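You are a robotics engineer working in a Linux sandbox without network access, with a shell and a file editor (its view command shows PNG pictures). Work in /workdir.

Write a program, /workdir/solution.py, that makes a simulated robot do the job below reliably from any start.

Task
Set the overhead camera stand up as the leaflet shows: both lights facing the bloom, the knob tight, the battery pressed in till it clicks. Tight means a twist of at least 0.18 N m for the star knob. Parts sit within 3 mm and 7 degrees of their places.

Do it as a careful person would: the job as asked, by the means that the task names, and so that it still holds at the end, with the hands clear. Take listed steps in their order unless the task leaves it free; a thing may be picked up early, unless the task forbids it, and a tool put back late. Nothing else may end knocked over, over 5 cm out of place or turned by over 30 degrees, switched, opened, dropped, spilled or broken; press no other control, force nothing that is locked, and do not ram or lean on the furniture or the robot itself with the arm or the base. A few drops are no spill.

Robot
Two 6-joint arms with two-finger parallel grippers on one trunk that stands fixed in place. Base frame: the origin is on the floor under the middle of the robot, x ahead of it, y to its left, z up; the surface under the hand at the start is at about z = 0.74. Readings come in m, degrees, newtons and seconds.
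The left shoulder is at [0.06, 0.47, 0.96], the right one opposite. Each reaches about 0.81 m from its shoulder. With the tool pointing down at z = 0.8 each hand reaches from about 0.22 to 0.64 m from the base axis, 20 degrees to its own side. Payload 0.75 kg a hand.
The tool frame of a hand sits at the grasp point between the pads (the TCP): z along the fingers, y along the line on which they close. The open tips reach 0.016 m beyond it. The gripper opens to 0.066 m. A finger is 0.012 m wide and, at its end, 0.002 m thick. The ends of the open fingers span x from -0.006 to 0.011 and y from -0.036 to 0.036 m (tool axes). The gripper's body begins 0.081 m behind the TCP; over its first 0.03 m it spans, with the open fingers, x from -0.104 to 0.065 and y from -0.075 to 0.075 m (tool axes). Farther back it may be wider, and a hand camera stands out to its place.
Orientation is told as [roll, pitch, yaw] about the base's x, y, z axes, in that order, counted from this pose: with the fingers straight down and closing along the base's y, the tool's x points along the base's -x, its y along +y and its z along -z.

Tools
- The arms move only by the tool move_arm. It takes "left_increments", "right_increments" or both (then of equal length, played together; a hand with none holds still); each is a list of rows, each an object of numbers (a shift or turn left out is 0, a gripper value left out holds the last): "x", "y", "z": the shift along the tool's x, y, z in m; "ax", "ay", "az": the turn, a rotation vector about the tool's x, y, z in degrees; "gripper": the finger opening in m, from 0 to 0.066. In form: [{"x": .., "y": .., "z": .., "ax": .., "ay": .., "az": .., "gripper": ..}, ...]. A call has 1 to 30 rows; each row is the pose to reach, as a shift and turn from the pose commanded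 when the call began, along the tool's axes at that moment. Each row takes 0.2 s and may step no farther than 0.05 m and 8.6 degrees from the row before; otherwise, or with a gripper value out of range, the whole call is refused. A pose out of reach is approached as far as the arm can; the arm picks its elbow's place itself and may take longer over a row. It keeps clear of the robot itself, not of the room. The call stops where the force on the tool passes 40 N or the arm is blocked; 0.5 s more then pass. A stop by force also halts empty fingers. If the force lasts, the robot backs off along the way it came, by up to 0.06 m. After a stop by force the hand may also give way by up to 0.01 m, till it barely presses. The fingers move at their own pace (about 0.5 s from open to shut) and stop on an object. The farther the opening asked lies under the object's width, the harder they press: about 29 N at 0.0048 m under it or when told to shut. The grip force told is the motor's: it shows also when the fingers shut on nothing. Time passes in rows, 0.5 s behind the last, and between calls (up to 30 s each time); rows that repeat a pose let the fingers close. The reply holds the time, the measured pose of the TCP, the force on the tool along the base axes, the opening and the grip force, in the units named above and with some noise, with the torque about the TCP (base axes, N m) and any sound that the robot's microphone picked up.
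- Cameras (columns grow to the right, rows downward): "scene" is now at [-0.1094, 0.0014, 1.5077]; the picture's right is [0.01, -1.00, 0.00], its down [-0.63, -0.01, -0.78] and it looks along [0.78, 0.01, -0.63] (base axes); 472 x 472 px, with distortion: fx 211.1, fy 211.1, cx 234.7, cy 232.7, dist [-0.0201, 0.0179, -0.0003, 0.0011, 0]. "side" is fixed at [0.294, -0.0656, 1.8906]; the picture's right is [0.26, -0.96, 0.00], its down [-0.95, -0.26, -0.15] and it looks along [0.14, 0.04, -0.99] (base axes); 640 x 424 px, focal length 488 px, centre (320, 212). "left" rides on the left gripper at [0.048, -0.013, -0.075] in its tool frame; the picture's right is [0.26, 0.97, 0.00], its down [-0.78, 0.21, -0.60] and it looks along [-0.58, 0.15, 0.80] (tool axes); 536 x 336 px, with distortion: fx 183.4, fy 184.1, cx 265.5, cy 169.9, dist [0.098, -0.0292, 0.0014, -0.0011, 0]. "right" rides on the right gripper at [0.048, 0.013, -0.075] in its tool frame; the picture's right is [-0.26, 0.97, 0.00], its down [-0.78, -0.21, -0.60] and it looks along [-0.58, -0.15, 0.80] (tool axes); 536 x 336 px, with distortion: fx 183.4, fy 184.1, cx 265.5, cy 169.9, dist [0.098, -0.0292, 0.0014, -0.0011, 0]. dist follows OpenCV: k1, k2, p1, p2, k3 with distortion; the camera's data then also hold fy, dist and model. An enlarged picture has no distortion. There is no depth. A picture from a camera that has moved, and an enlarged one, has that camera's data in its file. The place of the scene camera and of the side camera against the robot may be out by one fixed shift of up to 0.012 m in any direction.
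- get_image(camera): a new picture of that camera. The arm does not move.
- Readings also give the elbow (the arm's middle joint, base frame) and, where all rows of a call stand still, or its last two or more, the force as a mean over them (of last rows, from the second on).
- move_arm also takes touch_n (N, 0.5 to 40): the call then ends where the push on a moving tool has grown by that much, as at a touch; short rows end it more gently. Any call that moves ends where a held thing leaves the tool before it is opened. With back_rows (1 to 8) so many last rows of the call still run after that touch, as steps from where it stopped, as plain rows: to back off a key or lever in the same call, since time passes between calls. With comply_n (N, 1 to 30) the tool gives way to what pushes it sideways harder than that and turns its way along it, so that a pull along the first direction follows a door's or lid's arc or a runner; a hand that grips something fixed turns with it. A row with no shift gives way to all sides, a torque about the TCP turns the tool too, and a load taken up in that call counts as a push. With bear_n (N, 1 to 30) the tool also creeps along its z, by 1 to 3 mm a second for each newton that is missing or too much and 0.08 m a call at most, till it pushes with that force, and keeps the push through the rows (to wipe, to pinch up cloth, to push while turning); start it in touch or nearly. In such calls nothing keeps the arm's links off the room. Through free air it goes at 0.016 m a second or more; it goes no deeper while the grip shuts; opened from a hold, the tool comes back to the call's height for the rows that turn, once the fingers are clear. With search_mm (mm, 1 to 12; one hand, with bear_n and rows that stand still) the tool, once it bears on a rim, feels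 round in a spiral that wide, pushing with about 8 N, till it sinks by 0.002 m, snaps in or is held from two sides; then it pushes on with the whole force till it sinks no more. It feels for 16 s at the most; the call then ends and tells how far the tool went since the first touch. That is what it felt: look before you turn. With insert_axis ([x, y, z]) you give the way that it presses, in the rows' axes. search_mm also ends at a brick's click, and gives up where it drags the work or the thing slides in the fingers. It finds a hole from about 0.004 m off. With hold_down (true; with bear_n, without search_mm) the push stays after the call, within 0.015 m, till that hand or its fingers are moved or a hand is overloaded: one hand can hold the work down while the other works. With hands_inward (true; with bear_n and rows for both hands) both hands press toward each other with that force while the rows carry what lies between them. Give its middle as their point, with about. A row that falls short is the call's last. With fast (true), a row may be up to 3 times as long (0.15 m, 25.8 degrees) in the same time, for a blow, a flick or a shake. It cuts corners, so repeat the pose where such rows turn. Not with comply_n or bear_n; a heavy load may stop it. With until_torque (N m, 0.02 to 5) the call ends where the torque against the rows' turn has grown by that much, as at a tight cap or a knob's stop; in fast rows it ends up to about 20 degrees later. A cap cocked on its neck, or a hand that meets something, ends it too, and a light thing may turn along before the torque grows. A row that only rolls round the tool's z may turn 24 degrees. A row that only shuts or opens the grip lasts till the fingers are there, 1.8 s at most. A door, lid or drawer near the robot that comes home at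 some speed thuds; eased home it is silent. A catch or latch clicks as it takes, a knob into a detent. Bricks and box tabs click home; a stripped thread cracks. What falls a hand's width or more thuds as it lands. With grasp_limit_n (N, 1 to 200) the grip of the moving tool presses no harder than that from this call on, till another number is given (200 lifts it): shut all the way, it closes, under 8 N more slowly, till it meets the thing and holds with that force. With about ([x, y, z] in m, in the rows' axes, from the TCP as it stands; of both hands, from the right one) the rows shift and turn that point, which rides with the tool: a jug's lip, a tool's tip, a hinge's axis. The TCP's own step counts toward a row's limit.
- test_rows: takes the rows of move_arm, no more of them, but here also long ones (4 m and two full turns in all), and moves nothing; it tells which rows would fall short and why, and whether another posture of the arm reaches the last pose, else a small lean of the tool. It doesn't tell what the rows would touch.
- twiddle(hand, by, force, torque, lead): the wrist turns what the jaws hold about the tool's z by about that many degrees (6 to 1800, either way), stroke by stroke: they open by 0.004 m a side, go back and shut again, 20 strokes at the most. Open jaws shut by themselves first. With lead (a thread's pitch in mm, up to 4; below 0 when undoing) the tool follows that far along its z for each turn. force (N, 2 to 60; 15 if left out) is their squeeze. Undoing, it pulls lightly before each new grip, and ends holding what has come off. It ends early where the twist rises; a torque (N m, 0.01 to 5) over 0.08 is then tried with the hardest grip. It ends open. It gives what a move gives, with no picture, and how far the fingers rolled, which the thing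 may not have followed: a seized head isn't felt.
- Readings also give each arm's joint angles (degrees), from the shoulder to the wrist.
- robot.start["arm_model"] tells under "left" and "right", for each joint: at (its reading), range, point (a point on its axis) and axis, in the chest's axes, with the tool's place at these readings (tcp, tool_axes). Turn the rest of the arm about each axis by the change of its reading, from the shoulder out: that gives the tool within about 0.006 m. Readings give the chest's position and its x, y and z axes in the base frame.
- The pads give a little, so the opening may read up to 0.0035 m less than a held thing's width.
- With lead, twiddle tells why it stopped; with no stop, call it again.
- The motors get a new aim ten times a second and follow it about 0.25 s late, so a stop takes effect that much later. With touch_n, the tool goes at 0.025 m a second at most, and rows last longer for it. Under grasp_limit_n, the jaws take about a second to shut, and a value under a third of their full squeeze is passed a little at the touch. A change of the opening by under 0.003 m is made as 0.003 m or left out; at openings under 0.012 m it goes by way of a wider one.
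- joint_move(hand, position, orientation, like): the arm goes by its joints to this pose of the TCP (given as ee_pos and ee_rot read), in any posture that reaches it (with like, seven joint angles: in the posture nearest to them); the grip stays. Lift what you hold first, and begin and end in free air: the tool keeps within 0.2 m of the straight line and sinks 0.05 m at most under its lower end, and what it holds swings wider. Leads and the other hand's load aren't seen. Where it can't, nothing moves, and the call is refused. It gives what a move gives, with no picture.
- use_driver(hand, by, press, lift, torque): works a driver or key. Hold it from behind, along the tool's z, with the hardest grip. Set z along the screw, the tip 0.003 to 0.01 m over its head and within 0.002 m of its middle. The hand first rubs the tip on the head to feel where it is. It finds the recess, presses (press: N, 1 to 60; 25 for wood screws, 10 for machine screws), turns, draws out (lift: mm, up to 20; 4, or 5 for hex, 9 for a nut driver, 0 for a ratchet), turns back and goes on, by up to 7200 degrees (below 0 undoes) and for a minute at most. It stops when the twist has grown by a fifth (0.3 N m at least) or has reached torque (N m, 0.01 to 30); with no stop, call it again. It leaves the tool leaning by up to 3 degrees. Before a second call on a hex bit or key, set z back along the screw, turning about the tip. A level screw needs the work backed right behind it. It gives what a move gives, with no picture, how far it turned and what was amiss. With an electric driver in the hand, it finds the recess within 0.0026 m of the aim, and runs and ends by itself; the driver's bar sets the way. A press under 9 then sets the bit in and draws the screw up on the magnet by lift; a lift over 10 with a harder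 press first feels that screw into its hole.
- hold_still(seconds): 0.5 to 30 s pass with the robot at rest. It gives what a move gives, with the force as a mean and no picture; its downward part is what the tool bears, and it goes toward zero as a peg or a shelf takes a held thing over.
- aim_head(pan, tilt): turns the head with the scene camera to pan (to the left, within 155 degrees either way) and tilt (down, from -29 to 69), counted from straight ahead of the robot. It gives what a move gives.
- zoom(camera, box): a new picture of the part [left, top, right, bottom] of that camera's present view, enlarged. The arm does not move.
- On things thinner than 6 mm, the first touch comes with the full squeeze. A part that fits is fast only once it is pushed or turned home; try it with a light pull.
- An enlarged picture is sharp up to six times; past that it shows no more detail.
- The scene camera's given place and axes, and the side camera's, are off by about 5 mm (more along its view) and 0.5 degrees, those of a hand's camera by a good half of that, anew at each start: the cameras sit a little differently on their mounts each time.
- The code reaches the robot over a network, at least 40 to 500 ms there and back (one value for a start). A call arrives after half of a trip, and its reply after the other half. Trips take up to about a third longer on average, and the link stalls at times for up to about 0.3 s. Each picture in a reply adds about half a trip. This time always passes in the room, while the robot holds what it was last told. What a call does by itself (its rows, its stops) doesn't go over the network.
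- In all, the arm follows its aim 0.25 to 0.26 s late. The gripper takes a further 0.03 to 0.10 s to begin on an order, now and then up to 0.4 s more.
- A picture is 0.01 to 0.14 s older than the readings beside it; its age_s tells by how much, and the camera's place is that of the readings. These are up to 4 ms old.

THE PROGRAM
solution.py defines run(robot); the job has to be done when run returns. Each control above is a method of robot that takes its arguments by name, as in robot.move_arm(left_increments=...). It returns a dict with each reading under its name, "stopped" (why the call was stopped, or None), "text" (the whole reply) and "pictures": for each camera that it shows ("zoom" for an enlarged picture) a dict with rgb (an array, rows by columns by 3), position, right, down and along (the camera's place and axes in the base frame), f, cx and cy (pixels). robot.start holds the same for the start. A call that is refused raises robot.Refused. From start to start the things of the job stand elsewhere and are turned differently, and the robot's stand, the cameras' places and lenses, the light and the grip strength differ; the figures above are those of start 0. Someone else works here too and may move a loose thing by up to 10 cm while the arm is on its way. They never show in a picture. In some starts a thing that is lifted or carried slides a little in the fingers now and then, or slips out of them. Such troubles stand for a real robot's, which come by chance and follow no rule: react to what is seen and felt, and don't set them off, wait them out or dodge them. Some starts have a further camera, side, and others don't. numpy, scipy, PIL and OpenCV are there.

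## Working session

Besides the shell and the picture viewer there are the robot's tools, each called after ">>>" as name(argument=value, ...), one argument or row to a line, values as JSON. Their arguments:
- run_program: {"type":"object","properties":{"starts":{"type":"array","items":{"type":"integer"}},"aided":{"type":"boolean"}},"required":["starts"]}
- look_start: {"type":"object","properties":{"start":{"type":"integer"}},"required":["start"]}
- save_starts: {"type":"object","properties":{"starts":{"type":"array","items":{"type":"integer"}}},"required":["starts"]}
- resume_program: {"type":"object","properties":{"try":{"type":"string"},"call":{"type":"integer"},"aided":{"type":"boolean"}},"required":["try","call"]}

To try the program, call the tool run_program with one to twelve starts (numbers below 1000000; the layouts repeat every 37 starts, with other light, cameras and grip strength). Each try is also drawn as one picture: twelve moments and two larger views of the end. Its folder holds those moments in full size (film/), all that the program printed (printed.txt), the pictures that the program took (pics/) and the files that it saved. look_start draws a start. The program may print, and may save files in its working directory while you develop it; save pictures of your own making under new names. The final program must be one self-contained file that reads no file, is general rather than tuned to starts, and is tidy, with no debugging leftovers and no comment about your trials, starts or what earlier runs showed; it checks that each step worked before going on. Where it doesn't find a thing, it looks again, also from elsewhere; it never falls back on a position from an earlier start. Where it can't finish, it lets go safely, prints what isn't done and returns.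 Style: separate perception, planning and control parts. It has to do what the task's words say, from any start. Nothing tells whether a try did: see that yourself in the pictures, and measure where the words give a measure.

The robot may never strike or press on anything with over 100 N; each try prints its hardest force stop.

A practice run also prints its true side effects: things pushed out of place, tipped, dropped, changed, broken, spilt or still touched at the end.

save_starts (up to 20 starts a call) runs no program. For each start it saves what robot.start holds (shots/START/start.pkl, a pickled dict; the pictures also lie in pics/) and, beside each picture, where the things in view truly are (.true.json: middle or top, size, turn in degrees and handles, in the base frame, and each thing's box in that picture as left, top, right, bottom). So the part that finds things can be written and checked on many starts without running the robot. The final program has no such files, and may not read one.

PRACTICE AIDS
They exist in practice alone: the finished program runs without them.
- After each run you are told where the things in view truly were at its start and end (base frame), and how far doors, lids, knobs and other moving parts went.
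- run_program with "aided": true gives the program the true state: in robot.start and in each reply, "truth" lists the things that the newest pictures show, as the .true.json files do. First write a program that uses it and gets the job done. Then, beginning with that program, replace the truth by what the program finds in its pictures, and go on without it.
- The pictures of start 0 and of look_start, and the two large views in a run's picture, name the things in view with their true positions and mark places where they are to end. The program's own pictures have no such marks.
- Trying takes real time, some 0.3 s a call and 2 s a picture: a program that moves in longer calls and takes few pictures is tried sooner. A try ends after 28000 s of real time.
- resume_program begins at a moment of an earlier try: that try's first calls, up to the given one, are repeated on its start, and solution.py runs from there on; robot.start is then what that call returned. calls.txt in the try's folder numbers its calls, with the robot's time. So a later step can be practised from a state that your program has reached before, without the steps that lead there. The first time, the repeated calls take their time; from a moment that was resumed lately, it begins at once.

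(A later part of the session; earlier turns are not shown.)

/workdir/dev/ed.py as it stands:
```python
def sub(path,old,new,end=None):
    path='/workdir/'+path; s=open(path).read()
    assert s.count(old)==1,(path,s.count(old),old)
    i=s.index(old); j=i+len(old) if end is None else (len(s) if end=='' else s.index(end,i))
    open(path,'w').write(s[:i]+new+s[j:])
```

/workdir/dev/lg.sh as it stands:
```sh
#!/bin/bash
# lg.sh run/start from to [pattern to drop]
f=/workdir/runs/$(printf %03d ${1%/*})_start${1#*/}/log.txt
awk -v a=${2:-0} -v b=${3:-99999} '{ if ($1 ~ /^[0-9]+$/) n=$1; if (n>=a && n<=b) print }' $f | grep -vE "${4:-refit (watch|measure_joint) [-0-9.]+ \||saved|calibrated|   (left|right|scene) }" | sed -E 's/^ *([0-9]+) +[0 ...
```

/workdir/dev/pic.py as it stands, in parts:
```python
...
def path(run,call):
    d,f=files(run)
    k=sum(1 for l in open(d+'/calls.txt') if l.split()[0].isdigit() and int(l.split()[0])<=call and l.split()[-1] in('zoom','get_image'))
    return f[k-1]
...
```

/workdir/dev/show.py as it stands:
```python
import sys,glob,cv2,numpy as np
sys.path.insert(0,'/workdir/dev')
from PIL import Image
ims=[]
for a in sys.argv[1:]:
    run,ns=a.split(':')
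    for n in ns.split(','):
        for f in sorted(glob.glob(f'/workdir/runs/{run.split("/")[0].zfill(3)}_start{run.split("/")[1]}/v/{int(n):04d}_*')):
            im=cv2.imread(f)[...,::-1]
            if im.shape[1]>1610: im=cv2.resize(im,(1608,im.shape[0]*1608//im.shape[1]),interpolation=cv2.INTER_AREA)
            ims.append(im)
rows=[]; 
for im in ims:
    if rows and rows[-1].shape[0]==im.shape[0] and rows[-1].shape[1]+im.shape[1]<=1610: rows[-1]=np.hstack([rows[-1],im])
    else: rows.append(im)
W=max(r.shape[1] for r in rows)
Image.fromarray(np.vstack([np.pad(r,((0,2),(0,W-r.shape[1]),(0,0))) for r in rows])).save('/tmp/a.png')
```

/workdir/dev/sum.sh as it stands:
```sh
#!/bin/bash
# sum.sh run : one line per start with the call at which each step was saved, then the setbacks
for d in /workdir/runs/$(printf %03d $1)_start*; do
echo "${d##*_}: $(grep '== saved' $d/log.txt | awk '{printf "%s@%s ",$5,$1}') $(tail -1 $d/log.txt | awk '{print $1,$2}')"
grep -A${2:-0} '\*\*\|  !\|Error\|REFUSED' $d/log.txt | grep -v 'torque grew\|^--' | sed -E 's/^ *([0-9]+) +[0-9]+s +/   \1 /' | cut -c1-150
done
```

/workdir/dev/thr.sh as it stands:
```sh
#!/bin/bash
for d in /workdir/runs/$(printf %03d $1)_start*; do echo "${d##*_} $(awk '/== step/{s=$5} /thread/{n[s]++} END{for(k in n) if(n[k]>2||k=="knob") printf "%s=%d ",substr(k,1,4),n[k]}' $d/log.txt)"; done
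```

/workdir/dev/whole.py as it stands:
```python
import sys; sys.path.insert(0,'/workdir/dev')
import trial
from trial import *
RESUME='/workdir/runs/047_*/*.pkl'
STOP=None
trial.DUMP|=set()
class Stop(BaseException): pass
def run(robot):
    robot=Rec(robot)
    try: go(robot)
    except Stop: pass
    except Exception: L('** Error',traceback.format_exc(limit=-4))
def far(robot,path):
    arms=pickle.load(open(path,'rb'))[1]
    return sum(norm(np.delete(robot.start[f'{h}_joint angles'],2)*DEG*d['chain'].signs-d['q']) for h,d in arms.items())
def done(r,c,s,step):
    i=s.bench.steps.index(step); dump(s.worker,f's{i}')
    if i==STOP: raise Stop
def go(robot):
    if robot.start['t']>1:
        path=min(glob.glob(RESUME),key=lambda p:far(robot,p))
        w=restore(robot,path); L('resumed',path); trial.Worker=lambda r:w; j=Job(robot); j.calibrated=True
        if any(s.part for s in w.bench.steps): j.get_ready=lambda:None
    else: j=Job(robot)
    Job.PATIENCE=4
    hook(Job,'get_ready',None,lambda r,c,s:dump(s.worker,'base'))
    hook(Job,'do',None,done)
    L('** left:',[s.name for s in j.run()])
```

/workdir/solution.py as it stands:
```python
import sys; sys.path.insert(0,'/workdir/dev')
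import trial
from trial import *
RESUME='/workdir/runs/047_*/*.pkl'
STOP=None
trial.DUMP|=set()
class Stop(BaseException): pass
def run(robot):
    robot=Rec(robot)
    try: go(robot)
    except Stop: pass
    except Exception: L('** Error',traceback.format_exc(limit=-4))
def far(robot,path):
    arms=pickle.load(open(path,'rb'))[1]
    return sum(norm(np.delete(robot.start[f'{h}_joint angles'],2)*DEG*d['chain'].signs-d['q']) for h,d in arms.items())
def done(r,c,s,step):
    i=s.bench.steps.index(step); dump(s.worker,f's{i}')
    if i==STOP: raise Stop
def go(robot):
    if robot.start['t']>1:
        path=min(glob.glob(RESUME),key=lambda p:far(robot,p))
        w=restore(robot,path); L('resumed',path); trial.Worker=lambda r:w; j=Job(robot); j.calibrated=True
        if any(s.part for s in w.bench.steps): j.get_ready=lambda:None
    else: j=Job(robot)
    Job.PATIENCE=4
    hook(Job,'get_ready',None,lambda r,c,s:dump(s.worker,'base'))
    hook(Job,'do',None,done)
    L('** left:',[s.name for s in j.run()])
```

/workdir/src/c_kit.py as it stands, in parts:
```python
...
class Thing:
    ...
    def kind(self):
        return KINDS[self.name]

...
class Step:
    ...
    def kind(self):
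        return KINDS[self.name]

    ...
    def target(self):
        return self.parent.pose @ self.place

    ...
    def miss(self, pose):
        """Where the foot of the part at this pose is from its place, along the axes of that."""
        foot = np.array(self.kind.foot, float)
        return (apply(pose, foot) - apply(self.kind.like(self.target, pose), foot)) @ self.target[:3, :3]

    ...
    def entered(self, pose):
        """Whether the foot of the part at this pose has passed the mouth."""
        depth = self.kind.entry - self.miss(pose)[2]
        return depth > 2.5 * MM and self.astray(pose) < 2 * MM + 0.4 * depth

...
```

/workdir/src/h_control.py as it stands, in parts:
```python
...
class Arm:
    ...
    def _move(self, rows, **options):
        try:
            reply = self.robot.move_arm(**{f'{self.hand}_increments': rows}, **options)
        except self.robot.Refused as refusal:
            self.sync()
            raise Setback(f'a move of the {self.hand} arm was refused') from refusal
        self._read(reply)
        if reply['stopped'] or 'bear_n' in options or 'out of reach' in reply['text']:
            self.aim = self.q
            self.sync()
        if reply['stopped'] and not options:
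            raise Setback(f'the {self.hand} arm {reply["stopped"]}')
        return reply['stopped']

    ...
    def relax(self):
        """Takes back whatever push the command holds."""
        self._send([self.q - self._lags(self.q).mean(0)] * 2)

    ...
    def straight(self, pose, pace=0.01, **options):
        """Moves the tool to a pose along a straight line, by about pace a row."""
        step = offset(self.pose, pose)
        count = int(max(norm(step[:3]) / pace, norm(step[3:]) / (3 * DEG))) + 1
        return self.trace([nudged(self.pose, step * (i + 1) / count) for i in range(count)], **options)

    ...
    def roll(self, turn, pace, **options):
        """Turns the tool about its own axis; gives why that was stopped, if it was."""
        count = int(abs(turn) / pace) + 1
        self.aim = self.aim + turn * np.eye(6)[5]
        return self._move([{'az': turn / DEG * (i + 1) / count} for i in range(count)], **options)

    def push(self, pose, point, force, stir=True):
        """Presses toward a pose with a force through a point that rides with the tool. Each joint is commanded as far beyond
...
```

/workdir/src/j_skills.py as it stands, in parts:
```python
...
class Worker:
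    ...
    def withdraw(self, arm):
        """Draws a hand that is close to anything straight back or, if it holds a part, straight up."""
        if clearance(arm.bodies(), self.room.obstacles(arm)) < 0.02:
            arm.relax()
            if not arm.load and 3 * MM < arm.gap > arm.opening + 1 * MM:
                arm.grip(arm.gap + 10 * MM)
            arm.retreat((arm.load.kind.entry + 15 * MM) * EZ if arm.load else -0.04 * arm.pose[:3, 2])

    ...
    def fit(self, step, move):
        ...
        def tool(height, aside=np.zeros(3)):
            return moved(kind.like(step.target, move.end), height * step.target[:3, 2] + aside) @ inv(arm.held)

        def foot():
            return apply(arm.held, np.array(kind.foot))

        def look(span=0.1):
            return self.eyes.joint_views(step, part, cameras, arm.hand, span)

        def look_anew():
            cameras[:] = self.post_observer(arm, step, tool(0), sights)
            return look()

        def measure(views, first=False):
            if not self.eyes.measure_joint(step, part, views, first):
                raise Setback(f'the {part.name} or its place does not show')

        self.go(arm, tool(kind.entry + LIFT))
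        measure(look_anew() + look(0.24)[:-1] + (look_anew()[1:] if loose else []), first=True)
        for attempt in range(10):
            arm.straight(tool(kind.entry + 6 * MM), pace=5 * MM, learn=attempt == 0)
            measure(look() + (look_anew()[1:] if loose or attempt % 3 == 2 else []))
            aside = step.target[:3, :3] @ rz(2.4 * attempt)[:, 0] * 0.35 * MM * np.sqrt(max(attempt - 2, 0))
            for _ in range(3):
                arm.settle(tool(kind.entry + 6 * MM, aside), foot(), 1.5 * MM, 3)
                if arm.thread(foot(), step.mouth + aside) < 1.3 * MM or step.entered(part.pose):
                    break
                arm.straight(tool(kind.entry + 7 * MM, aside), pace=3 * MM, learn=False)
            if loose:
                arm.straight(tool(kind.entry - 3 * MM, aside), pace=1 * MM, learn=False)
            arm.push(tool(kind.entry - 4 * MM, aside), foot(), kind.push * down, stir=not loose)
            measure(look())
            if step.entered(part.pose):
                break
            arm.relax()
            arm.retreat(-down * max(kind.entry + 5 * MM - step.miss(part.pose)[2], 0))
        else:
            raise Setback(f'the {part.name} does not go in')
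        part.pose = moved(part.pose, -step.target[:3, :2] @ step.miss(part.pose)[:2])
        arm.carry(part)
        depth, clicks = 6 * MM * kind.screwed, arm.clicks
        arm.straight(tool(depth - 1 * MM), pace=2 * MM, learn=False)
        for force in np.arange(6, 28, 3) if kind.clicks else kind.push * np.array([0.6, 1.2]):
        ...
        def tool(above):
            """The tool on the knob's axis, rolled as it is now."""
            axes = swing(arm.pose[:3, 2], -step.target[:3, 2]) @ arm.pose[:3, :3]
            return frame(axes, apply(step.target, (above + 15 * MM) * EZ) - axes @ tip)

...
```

```bash
cd /workdir; python3 - <<'EOF'
import sys; sys.path.insert(0,'/workdir/dev')
from ed import sub
sub('src/j_skills.py','''            arm.relax()
            arm.roll(160 * DEG - arm.q[5], 15 * DEG, bear_n=5)
''','''            arm.push(tool(depth), foot(), 3 * down, stir=False)
            arm.roll(160 * DEG - arm.q[5], 15 * DEG)
''')
sub('src/h_control.py',''' or 'bear_n' in options''','')
sub('src/j_skills.py','''        for attempt in range(10):
            arm.straight(tool(kind.entry + 6''','''        skid = np.zeros(3)      # how far aside of its aim the foot ends up when it is pushed onto the rim
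        for attempt in range(10):
            arm.straight(tool(kind.entry + 6''')
sub('src/j_skills.py','''            arm.push(tool(kind.entry - 4 * MM, aside), foot(), kind.push * down, stir=not loose)
            measure(look())
            if step.entered(part.pose):
                break
''','''            arm.push(tool(kind.entry - 4 * MM, aside - skid), foot(), kind.push * down, stir=not loose)
            measure(look())
            if step.entered(part.pose):
                break
            if not loose:
                skid = np.clip(skid + 0.7 * (step.target[:3, :2] @ step.miss(part.pose)[:2] - aside), -3.5 * MM, 3.5 * MM)
''')
EOF
sed -i "s#^RESUME=.*#RESUME='/workdir/runs/047_*/s1.pkl'#; s/^STOP=.*/STOP=3/" dev/whole.py; cp dev/whole.py solution.py
```

```text
(no output)
```

>>> resume_program(
  try="047_start228",
  call=350,
  aided=true,
)

```text
start 228: the program ran to its end; ended at 1051 s after 232 calls; force stops 0; side effects: none; picture: runs/048_start228/film.png
truly, at the start (base frame, m): camera stand base middle [0.554, 0.052, 0.762], turned 102.0 degrees; turntable plinth middle [0.364, 0.359, 0.768], turned -85.0 degrees; sample bloom middle [0.356, 0.444, 0.769], turned -85.0 degrees; mini panel light middle [0.609, -0.381, 0.748], turned 174.0 degrees; mini panel light middle [0.335, -0.164, 0.766], turned 110.0 degrees; square column middle [0.54, 0.41, 0.845], turned -85.0 degrees; boom arm middle [0.374, 0.573, 0.768], turned 119.0 degrees; counterweight middle [0.632, 0.344, 0.757], turned -91.0 degrees; cube camera middle [0.306, -0.29, 0.763], turned 16.0 degrees; microphone middle [0.43, -0.376, 0.75], turned 82.0 degrees; star knob middle [0.493, 0.344, 0.771], turned 64.0 degrees; camera battery middle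 [0.304, -0.356, 0.747], turned 125.0 degrees; camera gear board middle [0.467, -0.225, 0.753], turned -88.0 degrees; stand parts board middle [0.457, 0.443, 0.764], turned -85.0 degrees
truly, at the end (base frame, m): camera stand base middle [0.364, -0.013, 0.762], turned -3.0 degrees; turntable plinth middle [0.362, -0.052, 0.76], turned 94.0 degrees; sample bloom middle [0.362, -0.052, 0.781], turned -17.0 degrees; mini panel light middle [0.267, -0.048, 0.799], turned -2.0 degrees; mini panel light middle [0.457, -0.057, 0.799], turned 177.0 degrees; square column middle [0.54, 0.41, 0.845], turned -85.0 degrees; boom arm middle [0.374, 0.573, 0.768], turned 119.0 degrees; counterweight middle [0.632, 0.344, 0.757], turned -91.0 degrees; cube camera middle [0.306, -0.29, 0.763], turned 16.0 degrees; microphone middle [0.43, -0.376, 0.75], turned 82.0 degrees; star knob middle [0.493, 0.344, 0.771], turned 64.0 degrees; camera battery middle [0.304, -0.356, 0.747], turned 125.0 degrees; camera gear board middle [0.468, -0.229, 0.753], turned -89.0 degrees; stand parts board middle [0.457, 0.443, 0.764], turned -85.0 degrees
```

>>> resume_program(
  try="047_start227",
  call=331,
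  aided=true,
)

```text
start 227: the program ran to its end; ended at 1113 s after 239 calls; force stops 0; side effects: none; picture: runs/049_start227/film.png
truly, at the start (base frame, m): camera stand base middle [0.444, -0.032, 0.762], turned -22.0 degrees; turntable plinth middle [0.355, 0.215, 0.768], turned -90.0 degrees; sample bloom middle [0.355, 0.3, 0.769], turned -90.0 degrees; mini panel light middle [0.377, -0.466, 0.748], turned 20.0 degrees; mini panel light middle [0.429, -0.553, 0.748], turned 40.0 degrees; square column middle [0.535, 0.25, 0.845], turned -90.0 degrees; boom arm middle [0.452, 0.37, 0.772], turned -90.0 degrees; counterweight middle [0.422, 0.27, 0.768], turned 141.0 degrees; cube camera middle [0.505, -0.482, 0.763], turned -81.0 degrees; microphone middle [0.562, -0.486, 0.75], turned 122.0 degrees; star knob middle [0.413, 0.439, 0.753], turned -9.0 degrees; camera battery middle [0.326, -0.337, 0.765], turned 158.0 degrees; camera gear board middle [0.425, -0.314, 0.753], turned -94.0 degrees; stand parts board middle [0.455, 0.29, 0.764], turned -90.0 degrees
truly, at the end (base frame, m): camera stand base middle [0.359, -0.02, 0.762], turned -1.0 degrees; turntable plinth middle [0.358, -0.06, 0.76], turned -56.0 degrees; sample bloom middle [0.358, -0.06, 0.781], turned -21.0 degrees; mini panel light middle [0.453, -0.062, 0.799], turned 178.0 degrees; mini panel light middle [0.263, -0.057, 0.799], turned -2.0 degrees; square column middle [0.535, 0.25, 0.845], turned -90.0 degrees; boom arm middle [0.453, 0.37, 0.772], turned -90.0 degrees; counterweight middle [0.422, 0.27, 0.768], turned 141.0 degrees; cube camera middle [0.505, -0.482, 0.763], turned -81.0 degrees; microphone middle [0.562, -0.486, 0.75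], turned 122.0 degrees; star knob middle [0.413, 0.439, 0.753], turned -9.0 degrees; camera battery middle [0.326, -0.337, 0.765], turned 158.0 degrees; stand parts board middle [0.455, 0.29, 0.764], turned -90.0 degrees; camera gear board middle [0.425, -0.314, 0.753], turned -94.0 degrees
```

```bash
cd /workdir; for r in 48/228 49/227; do W=150 dev/lg.sh $r 0 9999 'refit|saved|rock|find|hold|plan' | sed 's/entry 14 gap.*//' | awk '/thread/{t=t" "$0;next} /joint/{ if(t!="") print t" -> "$0; t=""; next} {print}' | cut -c1-140; done
```

```text
350 resumed /workdir/runs/047_start228/s1.pkl
350 == step light
 410 thread 3 miss 0.9 z 0.2 -> 414 joint light [-1.0 -2.6 14.2] [0.4 -0.5 -0.1] 
 424 thread 4 miss 0.3 z 0.5 -> 428 joint light [-0.3 -1.9 14.2] [0.7 -0.5 -0.2] 
439 ** Setback: the light or its place does not show.
475 survey front 0.250 wall -0.64 base [362.9 -13.2] -2 [] colu0.6 1s 290MB
475 == step light
 510 thread 5 miss 0.5 z -2.6 -> 514 joint light [0.2 0.5 2.4] [0.2 -2.1 0.3] 
521 == step light
 562 thread 7 miss 1.6 z 0.5 566 thread 3 miss 2.2 z 0.3 570 thread 3 miss 1.7 z 0.4 -> 575 joint light [0.5 -0.4 1.5] [-0.5 -1.0 -0.1] 
331 resumed /workdir/runs/047_start227/s1.pkl
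331 == step light
 445 thread 2 miss 0.2 z -0.4 -> 449 joint light [-2.2 -1.4 14.6] [0.0 0.2 -0.1] 
 460 thread 4 miss 0.5 z -0.1 -> 464 joint light [-1.6 -2.0 14.6] [0.5 -0.6 -0.1] 
 479 thread 4 miss 0.5 z -1.6 -> 483 joint light [-0.4 0.2 3.3] [0.7 -3.0 0.5] 
490 == step light
 557 thread 7 miss 0.7 z -1.4 -> 561 joint light [-0.2 -0.4 2.6] [0.5 -1.2 -0.6] 
```

```bash
cd /workdir; W=230 dev/lg.sh 48/228 425 512 'saved|thread' | grep -v watch | head -24;  python3 dev/show.py 48/228:428,439; awk '$1>=429 && $1<=462' runs/048_start228/moves.txt | cut -c1-130
```

```text
428 refit measure_joint 0.38 | light s0.82 n412 d[-0.0 0.0 0.2 0.0 -0.1 -0.] | base s0.84 n509 d[0.2 0.1 0.0 0.0 -0.0 -0.] [err [-0.0 0.1 0.6] tilt 1/1]
428 joint light [-0.3 -1.9 14.2] [0.7 -0.5 -0.2] entry 14 gap 45.0 [err [-0.0 0.1 0.6] tilt 1/1]
439 refit measure_joint -0.07 FAIL REGAIN | light s0.52 n584 d[-0.4 -0.8 -0.1 -1.9 1.4 -0.3] | base s0.81 n953 d[0.2 0.3 0.2 -0.0 -0.0 -0.] [err [-0.5 -0.7 1.] tilt 1/1]
439 joint light [-0.5 -3.0 23.6] [0.5 -0.1 -0.2] entry 14 gap 45.0 [err [-0.5 -0.7 1.] tilt 1/1]
439 ** Setback: the light or its place does not show.
451 plan light held right cost 3.6 last True w45 tip [-2.0 -0.8 64.4] tilts 60>30 open 0,59 to [700.7 -141.5 748.] st 539 chk 2 0.2s
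455 refit measure_load 0.71 | light s0.88 n371 d[-0.5 -0.2 0.3 0.1 -0.1 -0.1] [err [-0.7 0.3 0.6] tilt 90/90]
475 survey front 0.250 wall -0.64 base [362.9 -13.2] -2 [] colu0.6 1s 290MB
475 == step light
482 find light 1.15 s0.89 moved [2.1 -0.6 -0.8] 1.0s [err [1.1 -0.6 -0.8] tilt 90/90]
482 plan light right cost 4.6 last True w46 tip [-1.2 0.0 65.1] tilts 37>53 open 60,60 to [457.1 -57.3 752.4] st 2 chk 13 0.1s
489 hold light gap 45.0/46 [0.3 -0.2 1.1 0.1 -0.2 0.1]
492 refit measure_load 0.98 | light s0.82 n658 d[-0.1 0.8 -0.7 0.2 0.3 -0.1] [err [0.9 -0.5 -0.4] tilt 90/91]
492 plan light held right cost 3.6 last True w45 tip [-0.4 0.8 65.2] tilts 38>53 open 0,59 to [457.1 -57.3 752.4] st 2 chk 2 0.0s
501 refit measure_joint 0.37 | light s0.85 n1032 d[0.5 0.0 -0.2 0.0 0.3 -0.2] | base s0.87 n759 d[0.1 0.4 -0.1 0.0 0.1 -0.1] [err [0.3 -0.6 1.] tilt 1/1]
501 joint light [3.2 0.9 35.9] [-0.3 0.6 0.1] entry 14 gap 45.0 [err [0.3 -0.6 1.] tilt 1/1]
505 refit measure_joint 0.39 | light s0.85 n498 d[-0.1 -0.1 -0.1 -0.1 -0.1 -0.1] | base s0.85 n497 d[-0.4 -0.3 0.1 0.0 0.0 0.2] [err [0.2 0.2 1.1] tilt 0/0]
505 joint light [-0.4 0.6 17.9] [0.1 0.0 -0.3] entry 14 gap 45.0 [err [0.2 0.2 1.1] tilt 0/0]
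429 794.7 move_arm right 2 {} [0.4499, -0.0695, 0.8327] [0.3, 2.9, -1.2] [-0.04, -0.03, -0.1] 0.045 23.8
430 795.8 move_arm right 2 {} [0.4493, -0.0711, 0.8362] [3.8, 10.0, -5.6] [-0.09, -0.08, -0.06] 0.045 23.3
431 796.9 move_arm right 2 {} [0.4491, -0.0698, 0.8369] [-1.4, -2.2, -3.8] [0.13, 0.08, 0.17] 0.045 24.1
435 804.8 move_arm left 30 {} [0.49, 0.0398, 0.8734] [-1.2, 0.1, -4.2] [-0.02, -0.05, 0.16] 0.0658 0.1
436 807.0 move_arm left 8 {} [0.4799, 0.0469, 0.8051] [-10.8, 5.6, 4.3] [0.02, -0.15, 0.2] 0.0658 0.0
440 809.8 move_arm right 2 {} [0.4505, -0.0677, 0.8425] [-1.6, -3.6, 0.8] [-0.02, -0.03, 0.03] 0.045 24.1
441 811.7 move_arm right 6 {} [0.45, -0.0667, 0.8701] [1.9, 1.4, -5.3] [0.14, 0.03, 0.17] 0.045 23.5
452 822.4 move_arm right 30 {} [0.6026, -0.142, 0.9005] [-10.7, -6.1, 0.4] [-0.19, 0.14, -0.03] 0.045 24.0
453 826.7 move_arm right 18 {} [0.6451, -0.1822, 0.7888] [-3.9, -1.6, 2.6] [0.06, -0.1, -0.02] 0.045 23.9
456 829.2 move_arm right 6 {} [0.6427, -0.1829, 0.7642] [3.6, 0.9, 2.1] [-0.1, 0.21, 0.06] 0.045 23.6
457 830.7 move_arm right 4 {} [0.6429, -0.1819, 0.7611] [-7.9, -3.8, 4.4] [-0.06, 0.29, 0.02] 0.045 24.0
458 831.9 move_arm right 2 {} [0.6429, -0.1814, 0.7617] [0.7, 0.7, -1.3] [-0.01, 0.05, 0.03] 0.045 24.1
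459 833.3 move_arm right 3 {} [0.6431, -0.1814, 0.7618] [7.9, 3.9, -1.6] [-0.14, 0.18, 0.01] 0.059 0.0
460 835.8 move_arm right 9 {} [0.6242, -0.192, 0.8024] [13.6, 6.7, -3.9] [-0.1, 0.13, 0.02] 0.059 0.0
461 842.6 move_arm left 30 {} [0.2517, 0.5315, 1.1514] [5.6, 0.9, 4.1] [-0.02, -0.19, -0.01] 0.0658 0.1
462 847.8 move_arm right 22 {} [0.2501, -0.5204, 1.152] [6.4, -0.7, 4.5] [-0.07, -0.22, 0.01] 0.059 0.2
```

View /tmp/a.png

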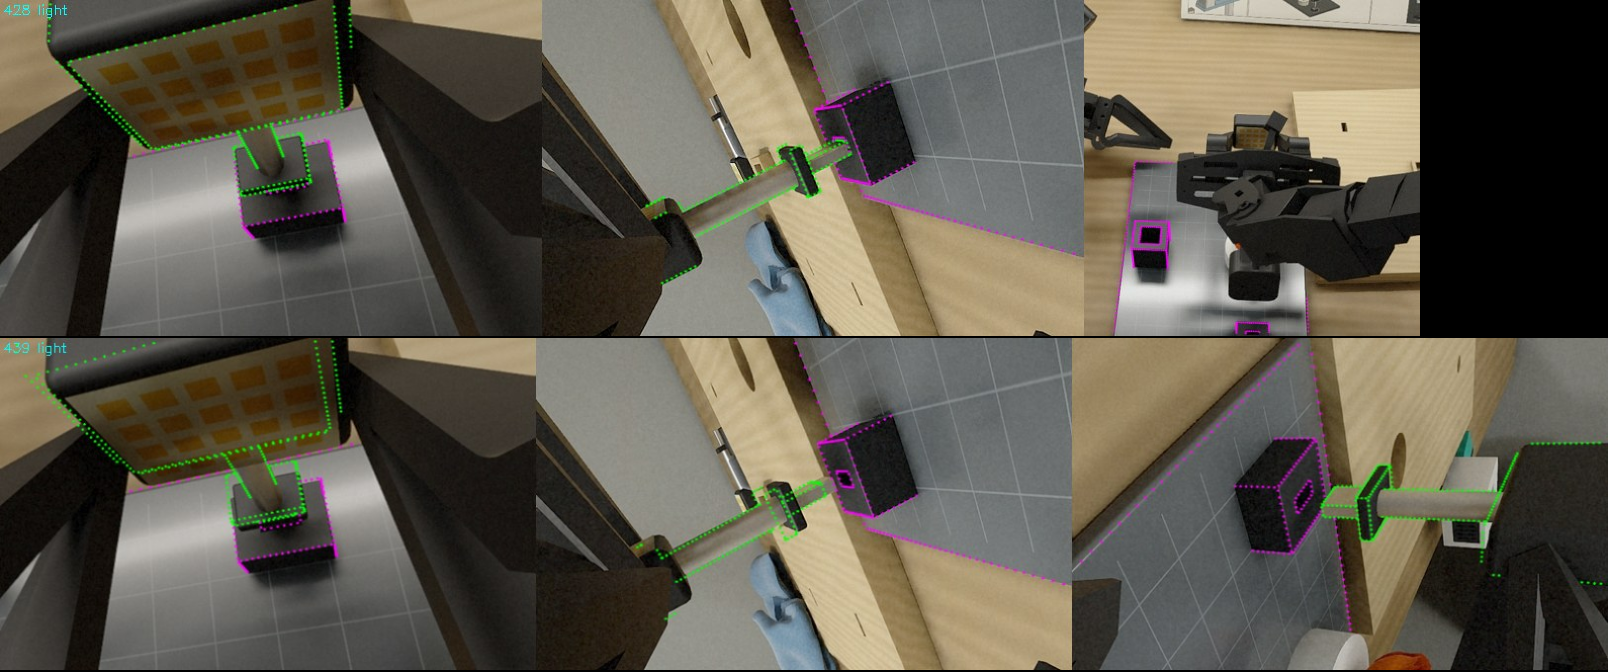

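```bash
cd /workdir; python3 - <<'EOF'
import sys; sys.path.insert(0,'/workdir/dev')
from ed import sub
sub('src/j_skills.py','''            measure(look() + (look_anew()[1:] if loose or attempt % 3 == 2 else []))
''','''            measure(look() + look_anew()[1:] if loose else look_anew() if attempt % 3 == 2 else look())
''')
EOF
sed -i "s#^RESUME=.*#RESUME='/workdir/runs/050_*/*.pkl'#; s/^STOP=.*/STOP=None/" dev/whole.py; cp dev/whole.py solution.py
```

```text
(no output)
```

>>> run_program(
  starts=[230,231,232,233,234,235,236,237],
  aided=true,
)

```text
start 230: the program ran to its end; ended at 2453 s after 1261 calls; force stops 0; side effects: none; picture: runs/050_start230/film.png
truly, at the start (base frame, m): camera stand base middle [0.526, -0.049, 0.762], turned 174.0 degrees; turntable plinth middle [0.371, 0.171, 0.768], turned -78.0 degrees; sample bloom middle [0.354, 0.254, 0.769], turned -78.0 degrees; mini panel light middle [0.447, -0.608, 0.748], turned 86.0 degrees; mini panel light middle [0.494, -0.64, 0.758], turned 8.0 degrees; square column middle [0.541, 0.241, 0.845], turned -78.0 degrees; boom arm middle [0.436, 0.342, 0.772], turned -78.0 degrees; counterweight middle [0.46, 0.218, 0.768], turned -25.0 degrees; cube camera middle [0.31, -0.373, 0.765], turned -157.0 degrees; microphone middle [0.502, -0.536, 0.75], turned -109.0 degrees; star knob middle [0.454, 0.281, 0.771], turned 127.0 degrees; camera battery middle [0.372, -0.477, 0.765], turned 14.0 degrees; camera gear board middle [0.455, -0.4, 0.753], turned -90.0 degrees; stand parts board middle [0.454, 0.264, 0.764], turned -78.0 degrees
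truly, at the end (base frame, m): camera stand base middle [0.355, -0.023, 0.762], turned -3.0 degrees; turntable plinth middle [0.353, -0.064, 0.76], turned -134.0 degrees; sample bloom middle [0.353, -0.064, 0.781], turned -32.0 degrees; mini panel light middle [0.448, -0.069, 0.799], turned 177.0 degrees; mini panel light middle [0.258, -0.058, 0.799], turned -3.0 degrees; square column middle [0.359, 0.04, 0.837], turned 177.0 degrees; boom arm middle [0.358, 0.012, 0.914], turned -4.0 degrees; counterweight middle [0.363, 0.095, 0.923], turned -46.0 degrees; cube camera middle [0.352, -0.065, 0.919], turned -3.0 degrees; microphone middle [0.356, -0.014, 0.93], turned 112.0 degrees; star knob middle [0.359, 0.039, 0.926], turned -174.0 degrees; camera battery middle [0.352, -0.066, 0.942], turned 177.0 degrees

start 231: the program ran to its end; ended at 2020 s after 1135 calls; force stops 0; side effects: none; picture: runs/050_start231/film.png
truly, at the start (base frame, m): camera stand base middle [0.409, 0.079, 0.762], turned 176.0 degrees; turntable plinth middle [0.31, 0.321, 0.768], turned -88.0 degrees; sample bloom middle [0.307, 0.406, 0.769], turned -88.0 degrees; mini panel light middle [0.505, -0.169, 0.791], turned -88.0 degrees; mini panel light middle [0.44, -0.415, 0.748], turned 143.0 degrees; square column middle [0.489, 0.363, 0.845], turned -88.0 degrees; boom arm middle [0.402, 0.48, 0.772], turned -88.0 degrees; counterweight middle [0.441, 0.295, 0.768], turned -40.0 degrees; cube camera middle [0.334, -0.414, 0.763], turned 174.0 degrees; microphone middle [0.39, -0.123, 0.769], turned -89.0 degrees; star knob middle [0.409, 0.541, 0.753], turned 109.0 degrees; camera battery middle [0.494, -0.332, 0.765], turned 39.0 degrees;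 stand parts board middle [0.407, 0.4, 0.764], turned -88.0 degrees; camera gear board middle [0.437, -0.232, 0.753], turned -88.0 degrees
truly, at the end (base frame, m): camera stand base middle [0.358, 0.036, 0.762], turned -22.0 degrees; turntable plinth middle [0.343, 0.0, 0.76], turned 166.0 degrees; sample bloom middle [0.343, 0.0, 0.781], turned -34.0 degrees; mini panel light middle [0.431, -0.037, 0.799], turned 158.0 degrees; mini panel light middle [0.254, 0.034, 0.799], turned -22.0 degrees; square column middle [0.381, 0.095, 0.837], turned 68.0 degrees; boom arm middle [0.371, 0.069, 0.914], turned -22.0 degrees; counterweight middle [0.402, 0.146, 0.923], turned -77.0 degrees; cube camera middle [0.341, -0.004, 0.919], turned -22.0 degrees; microphone middle [0.361, 0.046, 0.93], turned -81.0 degrees; star knob middle [0.381, 0.094, 0.926], turned 106.0 degrees; camera battery middle [0.341, -0.004, 0.941], turned 158.0 degrees; stand parts board middle [0.407, 0.4, 0.764], turned -88.0 degrees

start 232: the program ran to its end; ended at 1685 s after 933 calls; force stops 0; side effects: none; picture: runs/050_start232/film.png
truly, at the start (base frame, m): camera stand base middle [0.527, -0.025, 0.762], turned -17.0 degrees; turntable plinth middle [0.358, 0.274, 0.768], turned -87.0 degrees; sample bloom middle [0.354, 0.359, 0.769], turned -87.0 degrees; mini panel light middle [0.432, -0.241, 0.766], turned -68.0 degrees; mini panel light middle [0.559, -0.466, 0.748], turned 27.0 degrees; square column middle [0.536, 0.318, 0.845], turned -87.0 degrees; boom arm middle [0.383, 0.496, 0.762], turned -87.0 degrees; counterweight middle [0.611, 0.328, 0.759], turned -5.0 degrees; cube camera middle [0.297, -0.32, 0.758], turned -38.0 degrees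; microphone middle [0.504, -0.473, 0.754], turned -82.0 degrees; star knob middle [0.412, 0.349, 0.771], turned 67.0 degrees; camera battery middle [0.356, -0.421, 0.765], turned 146.0 degrees; camera gear board middle [0.473, -0.311, 0.753], turned -85.0 degrees
truly, at the end (base frame, m): camera stand base middle [0.368, -0.003, 0.762], turned -8.0 degrees; turntable plinth middle [0.362, -0.043, 0.76], turned 175.0 degrees; sample bloom middle [0.362, -0.043, 0.781], turned -20.0 degrees; mini panel light middle [0.456, -0.056, 0.799], turned 171.0 degrees; mini panel light middle [0.269, -0.029, 0.799], turned -8.0 degrees; square column middle [0.377, 0.06, 0.837], turned -8.0 degrees; boom arm middle [0.373, 0.032, 0.914], turned -9.0 degrees; counterweight middle [0.386, 0.114, 0.923], turned -56.0 degrees; cube camera middle [0.36, -0.045, 0.919], turned 172.0 degrees; microphone middle [0.37, 0.007, 0.93], turned 61.0 degrees; star knob middle [0.377, 0.058, 0.926], turned 120.0 degrees; camera battery middle [0.36, -0.046, 0.942], turned 172.0 degrees

start 233: the program ran to its end; ended at 1550 s after 856 calls; force stops 0; side effects: none; picture: runs/050_start233/film.png
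truly, at the start (base frame, m): camera stand base middle [0.461, 0.029, 0.762], turned -60.0 degrees; turntable plinth middle [0.305, 0.265, 0.768], turned -90.0 degrees; sample bloom middle [0.305, 0.35, 0.769], turned -90.0 degrees; mini panel light middle [0.494, -0.226, 0.791], turned -91.0 degrees; mini panel light middle [0.275, -0.101, 0.748], turned 164.0 degrees; square column middle [0.485, 0.3, 0.845], turned -90.0 degrees; boom arm middle [0.402, 0.42, 0.772], turned -90.0 degrees; counterweight middle [0.384, 0.489, 0.75], turned 15.0 degrees; cube camera middle [0.29, -0.427, 0.764], turned -118.0 degrees; microphone middle [0.531, -0.427, 0.77], turned -128.0 degrees; star knob middle [0.491, 0.236, 0.771], turned -94.0 degrees; camera battery middle [0.308, -0.228, 0.765], turned -108.0 degrees; camera gear board middle [0.422, -0.284, 0.753], turned -91.0 degrees; stand parts board middle [0.405, 0.34, 0.764], turned -90.0 degrees
truly, at the end (base frame, m): camera stand base middle [0.351, -0.017, 0.762], turned -7.0 degrees; turntable plinth middle [0.345, -0.056, 0.76], turned 45.0 degrees; sample bloom middle [0.345, -0.056, 0.781], turned -12.0 degrees; mini panel light middle [0.44, -0.068, 0.799], turned 173.0 degrees; mini panel light middle [0.251, -0.045, 0.799], turned -7.0 degrees; square column middle [0.358, 0.046, 0.837], turned -7.0 degrees; boom arm middle [0.354, 0.018, 0.914], turned -8.0 degrees; counterweight middle [0.365, 0.1, 0.923], turned -106.0 degrees; cube camera middle [0.345, -0.058, 0.919], turned -8.0 degrees; microphone middle [0.351, -0.007, 0.93], turned -170.0 degrees; star knob middle [0.358, 0.045, 0.926], turned -54.0 degrees; camera battery middle [0.345, -0.059, 0.942], turned 172.0 degrees

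start 234: the program ran to its end; ended at 2078 s after 984 calls; force stops 0; side effects: none; picture: runs/050_start234/film.png
truly, at the start (base frame, m): camera stand base middle [0.476, -0.019, 0.762], turned 100.0 degrees; turntable plinth middle [0.358, 0.239, 0.768], turned -81.0 degrees; sample bloom middle [0.345, 0.323, 0.769], turned -81.0 degrees; mini panel light middle [0.529, -0.564, 0.748], turned -56.0 degrees; mini panel light middle [0.559, -0.548, 0.757], turned 76.0 degrees; square column middle [0.53, 0.301, 0.845], turned -81.0 degrees; boom arm middle [0.388, 0.458, 0.768], turned -99.0 degrees; counterweight middle [0.418, 0.292, 0.768], turned 87.0 degrees; cube camera middle [0.313, -0.493, 0.763], turned 85.0 degrees; microphone middle [0.413, -0.5, 0.75], turned 142.0 degrees; star knob middle [0.559, 0.242, 0.771], turned 148.0 degrees; camera battery middle [0.346, -0.277, 0.765], turned -153.0 degrees; camera gear board middle [0.455, -0.35, 0.753], turned -90.0 degrees; stand parts board middle [0.445, 0.328, 0.764], turned -81.0 degrees; camera stand leaflet middle [0.782, -0.314, 0.873], turned -100.0 degrees
truly, at the end (base frame, m): camera stand base middle [0.363, -0.014, 0.762], turned -10.0 degrees; turntable plinth middle [0.356, -0.053, 0.76], turned -171.0 degrees; sample bloom middle [0.356, -0.053, 0.781], turned 1.0 degrees; mini panel light middle [0.45, -0.07, 0.799], turned 170.0 degrees; mini panel light middle [0.263, -0.037, 0.799], turned -10.0 degrees; square column middle [0.374, 0.048, 0.837], turned -10.0 degrees; boom arm middle [0.369, 0.02, 0.914], turned -11.0 degrees; counterweight middle [0.385, 0.103, 0.923], turned 59.0 degrees; cube camera middle [0.355, -0.056, 0.919], turned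 -11.0 degrees; microphone middle [0.364, -0.005, 0.93], turned 73.0 degrees; star knob middle [0.374, 0.047, 0.926], turned -179.0 degrees; camera battery middle [0.355, -0.056, 0.942], turned 170.0 degrees

start 235: the program ran to its end; ended at 1771 s after 980 calls; force stops 0; side effects: none; picture: runs/050_start235/film.png
truly, at the start (base frame, m): camera stand base middle [0.523, -0.087, 0.762], turned 108.0 degrees; turntable plinth middle [0.401, 0.236, 0.768], turned -84.0 degrees; sample bloom middle [0.392, 0.32, 0.769], turned -84.0 degrees; mini panel light middle [0.575, -0.34, 0.791], turned -90.0 degrees; mini panel light middle [0.579, -0.57, 0.748], turned 5.0 degrees; square column middle [0.576, 0.288, 0.845], turned -84.0 degrees; boom arm middle [0.441, 0.454, 0.768], turned -65.0 degrees; counterweight middle [0.471, 0.29, 0.768], turned 133.0 degrees; cube camera middle [0.475, -0.567, 0.763], turned -6.0 degrees; microphone middle [0.355, -0.473, 0.75], turned -179.0 degrees; star knob middle [0.685, 0.382, 0.753], turned 168.0 degrees; camera battery middle [0.479, -0.504, 0.765], turned -51.0 degrees; camera gear board middle [0.505, -0.4, 0.753], turned -90.0 degrees; stand parts board middle [0.493, 0.32, 0.764], turned -84.0 degrees
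truly, at the end (base frame, m): camera stand base middle [0.386, -0.008, 0.761], turned -3.0 degrees; turntable plinth middle [0.385, -0.048, 0.759], turned -171.0 degrees; sample bloom middle [0.384, -0.048, 0.78], turned 163.0 degrees; mini panel light middle [0.479, -0.052, 0.799], turned 177.0 degrees; mini panel light middle [0.289, -0.043, 0.797], turned -3.0 degrees; square column middle [0.388, 0.056, 0.836], turned -92.0 degrees; boom arm middle [0.386, 0.028, 0.913], turned -3.0 degrees; counterweight middle [0.39, 0.112, 0.922], turned 112.0 degrees; cube camera middle [0.382, -0.05, 0.918], turned -3.0 degrees; microphone middle [0.385, 0.003, 0.929], turned 63.0 degrees; star knob middle [0.387, 0.055, 0.924], turned -171.0 degrees; camera battery middle [0.382, -0.051, 0.941], turned 177.0 degrees

start 236: the program ran to its end; ended at 1970 s after 941 calls; force stops 0; side effects: none; picture: runs/050_start236/film.png
truly, at the start (base frame, m): camera stand base middle [0.517, -0.066, 0.762], turned 8.0 degrees; turntable plinth middle [0.403, 0.235, 0.768], turned -86.0 degrees; sample bloom middle [0.397, 0.32, 0.769], turned -86.0 degrees; mini panel light middle [0.622, -0.328, 0.791], turned -90.0 degrees; mini panel light middle [0.614, -0.561, 0.748], turned 122.0 degrees; square column middle [0.58, 0.284, 0.845], turned -86.0 degrees; boom arm middle [0.421, 0.441, 0.77], turned -76.0 degrees; counterweight middle [0.666, 0.289, 0.757], turned -82.0 degrees; cube camera middle [0.502, -0.544, 0.763], turned 143.0 degrees; microphone middle [0.413, -0.515, 0.75], turned -151.0 degrees; star knob middle [0.552, 0.217, 0.771], turned -25.0 degrees; camera battery middle [0.582, -0.446, 0.765], turned 25.0 degrees; camera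 gear board middle [0.552, -0.388, 0.753], turned -90.0 degrees; stand parts board middle [0.497, 0.318, 0.764], turned -86.0 degrees
truly, at the end (base frame, m): camera stand base middle [0.39, -0.004, 0.761], turned -4.0 degrees; turntable plinth middle [0.386, -0.043, 0.759], turned -176.0 degrees; sample bloom middle [0.386, -0.043, 0.78], turned 133.0 degrees; mini panel light middle [0.481, -0.05, 0.799], turned 176.0 degrees; mini panel light middle [0.292, -0.037, 0.797], turned -4.0 degrees; square column middle [0.393, 0.06, 0.836], turned -94.0 degrees; boom arm middle [0.39, 0.031, 0.913], turned -4.0 degrees; counterweight middle [0.396, 0.114, 0.922], turned -27.0 degrees; cube camera middle [0.384, -0.046, 0.918], turned -5.0 degrees; microphone middle [0.387, 0.006, 0.929], turned 44.0 degrees; star knob middle [0.392, 0.059, 0.924], turned 64.0 degrees; camera battery middle [0.384, -0.046, 0.941], turned 176.0 degrees

start 237: the program ran to its end; ended at 2156 s after 1029 calls; force stops 0; side effects: none; picture: runs/050_start237/film.png
truly, at the start (base frame, m): camera stand base middle [0.443, 0.092, 0.762], turned 155.0 degrees; turntable plinth middle [0.305, 0.315, 0.768], turned -90.0 degrees; sample bloom middle [0.305, 0.4, 0.769], turned -90.0 degrees; mini panel light middle [0.488, -0.143, 0.791], turned -84.0 degrees; mini panel light middle [0.466, -0.388, 0.748], turned 0.0 degrees; square column middle [0.485, 0.35, 0.845], turned -90.0 degrees; boom arm middle [0.402, 0.47, 0.772], turned -90.0 degrees; counterweight middle [0.38, 0.315, 0.768], turned -90.0 degrees; cube camera middle [0.317, -0.396, 0.763], turned -139.0 degrees; microphone middle [0.47, -0.347, 0.751], turned -64.0 degrees; star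 knob middle [0.535, 0.284, 0.771], turned -110.0 degrees; camera battery middle [0.348, -0.136, 0.765], turned -116.0 degrees; camera gear board middle [0.424, -0.21, 0.753], turned -84.0 degrees; stand parts board middle [0.405, 0.39, 0.764], turned -90.0 degrees; camera stand leaflet middle [0.746, -0.223, 0.873], turned -86.0 degrees
truly, at the end (base frame, m): camera stand base middle [0.366, 0.032, 0.762], turned -36.0 degrees; turntable plinth middle [0.342, 0.0, 0.76], turned 156.0 degrees; sample bloom middle [0.342, 0.0, 0.781], turned -54.0 degrees; mini panel light middle [0.419, -0.057, 0.799], turned 144.0 degrees; mini panel light middle [0.266, 0.055, 0.799], turned -36.0 degrees; square column middle [0.403, 0.084, 0.837], turned -126.0 degrees; boom arm middle [0.386, 0.061, 0.914], turned -37.0 degrees; counterweight middle [0.435, 0.128, 0.923], turned -106.0 degrees; cube camera middle [0.34, -0.002, 0.919], turned 143.0 degrees; microphone middle [0.371, 0.04, 0.93], turned 154.0 degrees; star knob middle [0.402, 0.082, 0.926], turned -28.0 degrees; camera battery middle [0.34, -0.003, 0.942], turned 143.0 degrees
```

```bash
cd /workdir; dev/sum.sh 50 | grep -v 'heard: snap\|inspect.*True' | cut -c1-190; dev/thr.sh 50; cat > dev/knob.sh <<'EOF'
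#!/bin/bash
# final torques of the tightening, per run
for d in /workdir/runs/$(printf %03d $1)_*; do echo -n "${d##*start}: "; grep -n "until_torque" $d/moves.txt | wc -l | tr '\n' ' '; n=$(grep -n "until_torque" $d/moves.txt | tail -1 | cut -d: -f1); tail -n +$n $d/moves.txt | head -22 | awk '$NF>15' | sed -E 's/.*\[[^]]*, ([-0-9.]+)\] [0-9.]+ [0-9.]+$/\1/' | tr '\n' ' '; echo; done
EOF
chmod +x dev/knob.sh; dev/knob.sh 50
```

```text
start230: base@235 s0@295 s1@352 s2@593 s3@711 s4@809 s5@854 s6@977 s7@1022 s8@1122 s9@1170 s10@1235  1261 1442s
   363 ** blockers of light ['light']
   1261 ** left: []
start231: base@202 s0@299 s1@384 s2@436 s3@517 s4@619 s5@699 s6@902 s7@948 s8@1016 s9@1081 s10@1127  1135 1341s
   956 ** Setback: the camera is not where it was.
   1135 ** left: []
start232: base@156 s0@201 s1@258 s2@382 s3@501 s4@550 s5@612 s6@732 s7@778 s8@824 s9@866 s10@914  933 1070s
   393 ** blockers of light ['microphone']
   557 ** blockers of boom []
   557 ** shove boom left tilt 12 [-0.8 -0.2 15. ] [ 7.2 27.   0. ] 0.0s
   933 ** left: []
start233: base@151 s0@196 s1@257 s2@305 s3@355 s4@417 s5@493 s6@620 s7@667 s8@715 s9@760 s10@836  856 974s
   468 ** Setback: the boom is not in its place.
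   856 ** left: []
start234: base@183 s0@226 s1@285 s2@417 s3@514 s4@565 s5@631 s6@747 s7@809 s8@859 s9@904 s10@952  984 1219s
   297 ** blockers of light ['light']
   426 ** Setback: the light is not where it was.
   984 ** left: []
start235: base@178 s0@223 s1@279 s2@326 s3@402 s4@466 s5@545 s6@744 s7@798 s8@855 s9@902 s10@950  980 1322s
   565 ** Setback: the fingers did not close on the knob as they should.
   980 ** left: []
start236: base@121 s0@168 s1@253 s2@304 s3@469 s4@519 s5@614 s6@729 s7@773 s8@821 s9@868 s10@914  941 1231s
   357 ** Setback: the fingers did not close on the light as they should.
   941 ** left: []
start237: base@206 s0@253 s1@445 s2@499 s3@604 s4@655 s5@703 s6@807 s7@849 s8@898 s9@958 s10@1021  1029 1344s
   329 ** Setback: the left hand cannot reach its goal.
   965 ** blockers of microphone []
   965 ** shove microphone right tilt 5 [ 5.   8.6 28.5] [-19.8 -19.8   0. ] 0.1s
   1029 ** left: []
start230 came=4 colu=4 ligh=14 knob=1 
start231 colu=5 boom=3 plin=5 knob=7 
start232 knob=1 
start233 knob=1 
start234 knob=1 
start235 boom=3 knob=1 
start236 ligh=3 boom=4 knob=1 
start237 bloo=4 knob=1 
230: 7 0.01 0.03 0.02 0.25 0.26 0.3 0.28 0.26 0.36 0.35 0.39 0.06 
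231: 7 0.05 0.08 0.27 0.29 0.32 0.33 0.27 0.37 0.1 -0.04 -0.03 -0.02 
232: 7 0.02 0.01 0.21 0.23 0.28 0.31 0.35 0.34 0.36 0.38 0.1 0.05 
233: 7 -0.02 0.03 0.21 0.3 0.39 0.08 -0.06 0.03 -0.01 -0.01 
234: 7 -0.05 0.04 0.18 0.25 0.33 0.26 0.34 0.34 0.38 0.08 0.06 -0.01 
235: 7 0.03 0.02 0.22 0.27 0.28 0.29 0.33 0.35 0.37 0.1 
236: 7 -0.01 0.03 0.03 0.19 0.34 0.36 0.35 0.42 0.13 -0.01 0.01 
237: 7 0.04 0.03 0.19 0.24 0.3 0.33 0.35 0.41 0.08 -0.01 -0.08 -0.01 
```

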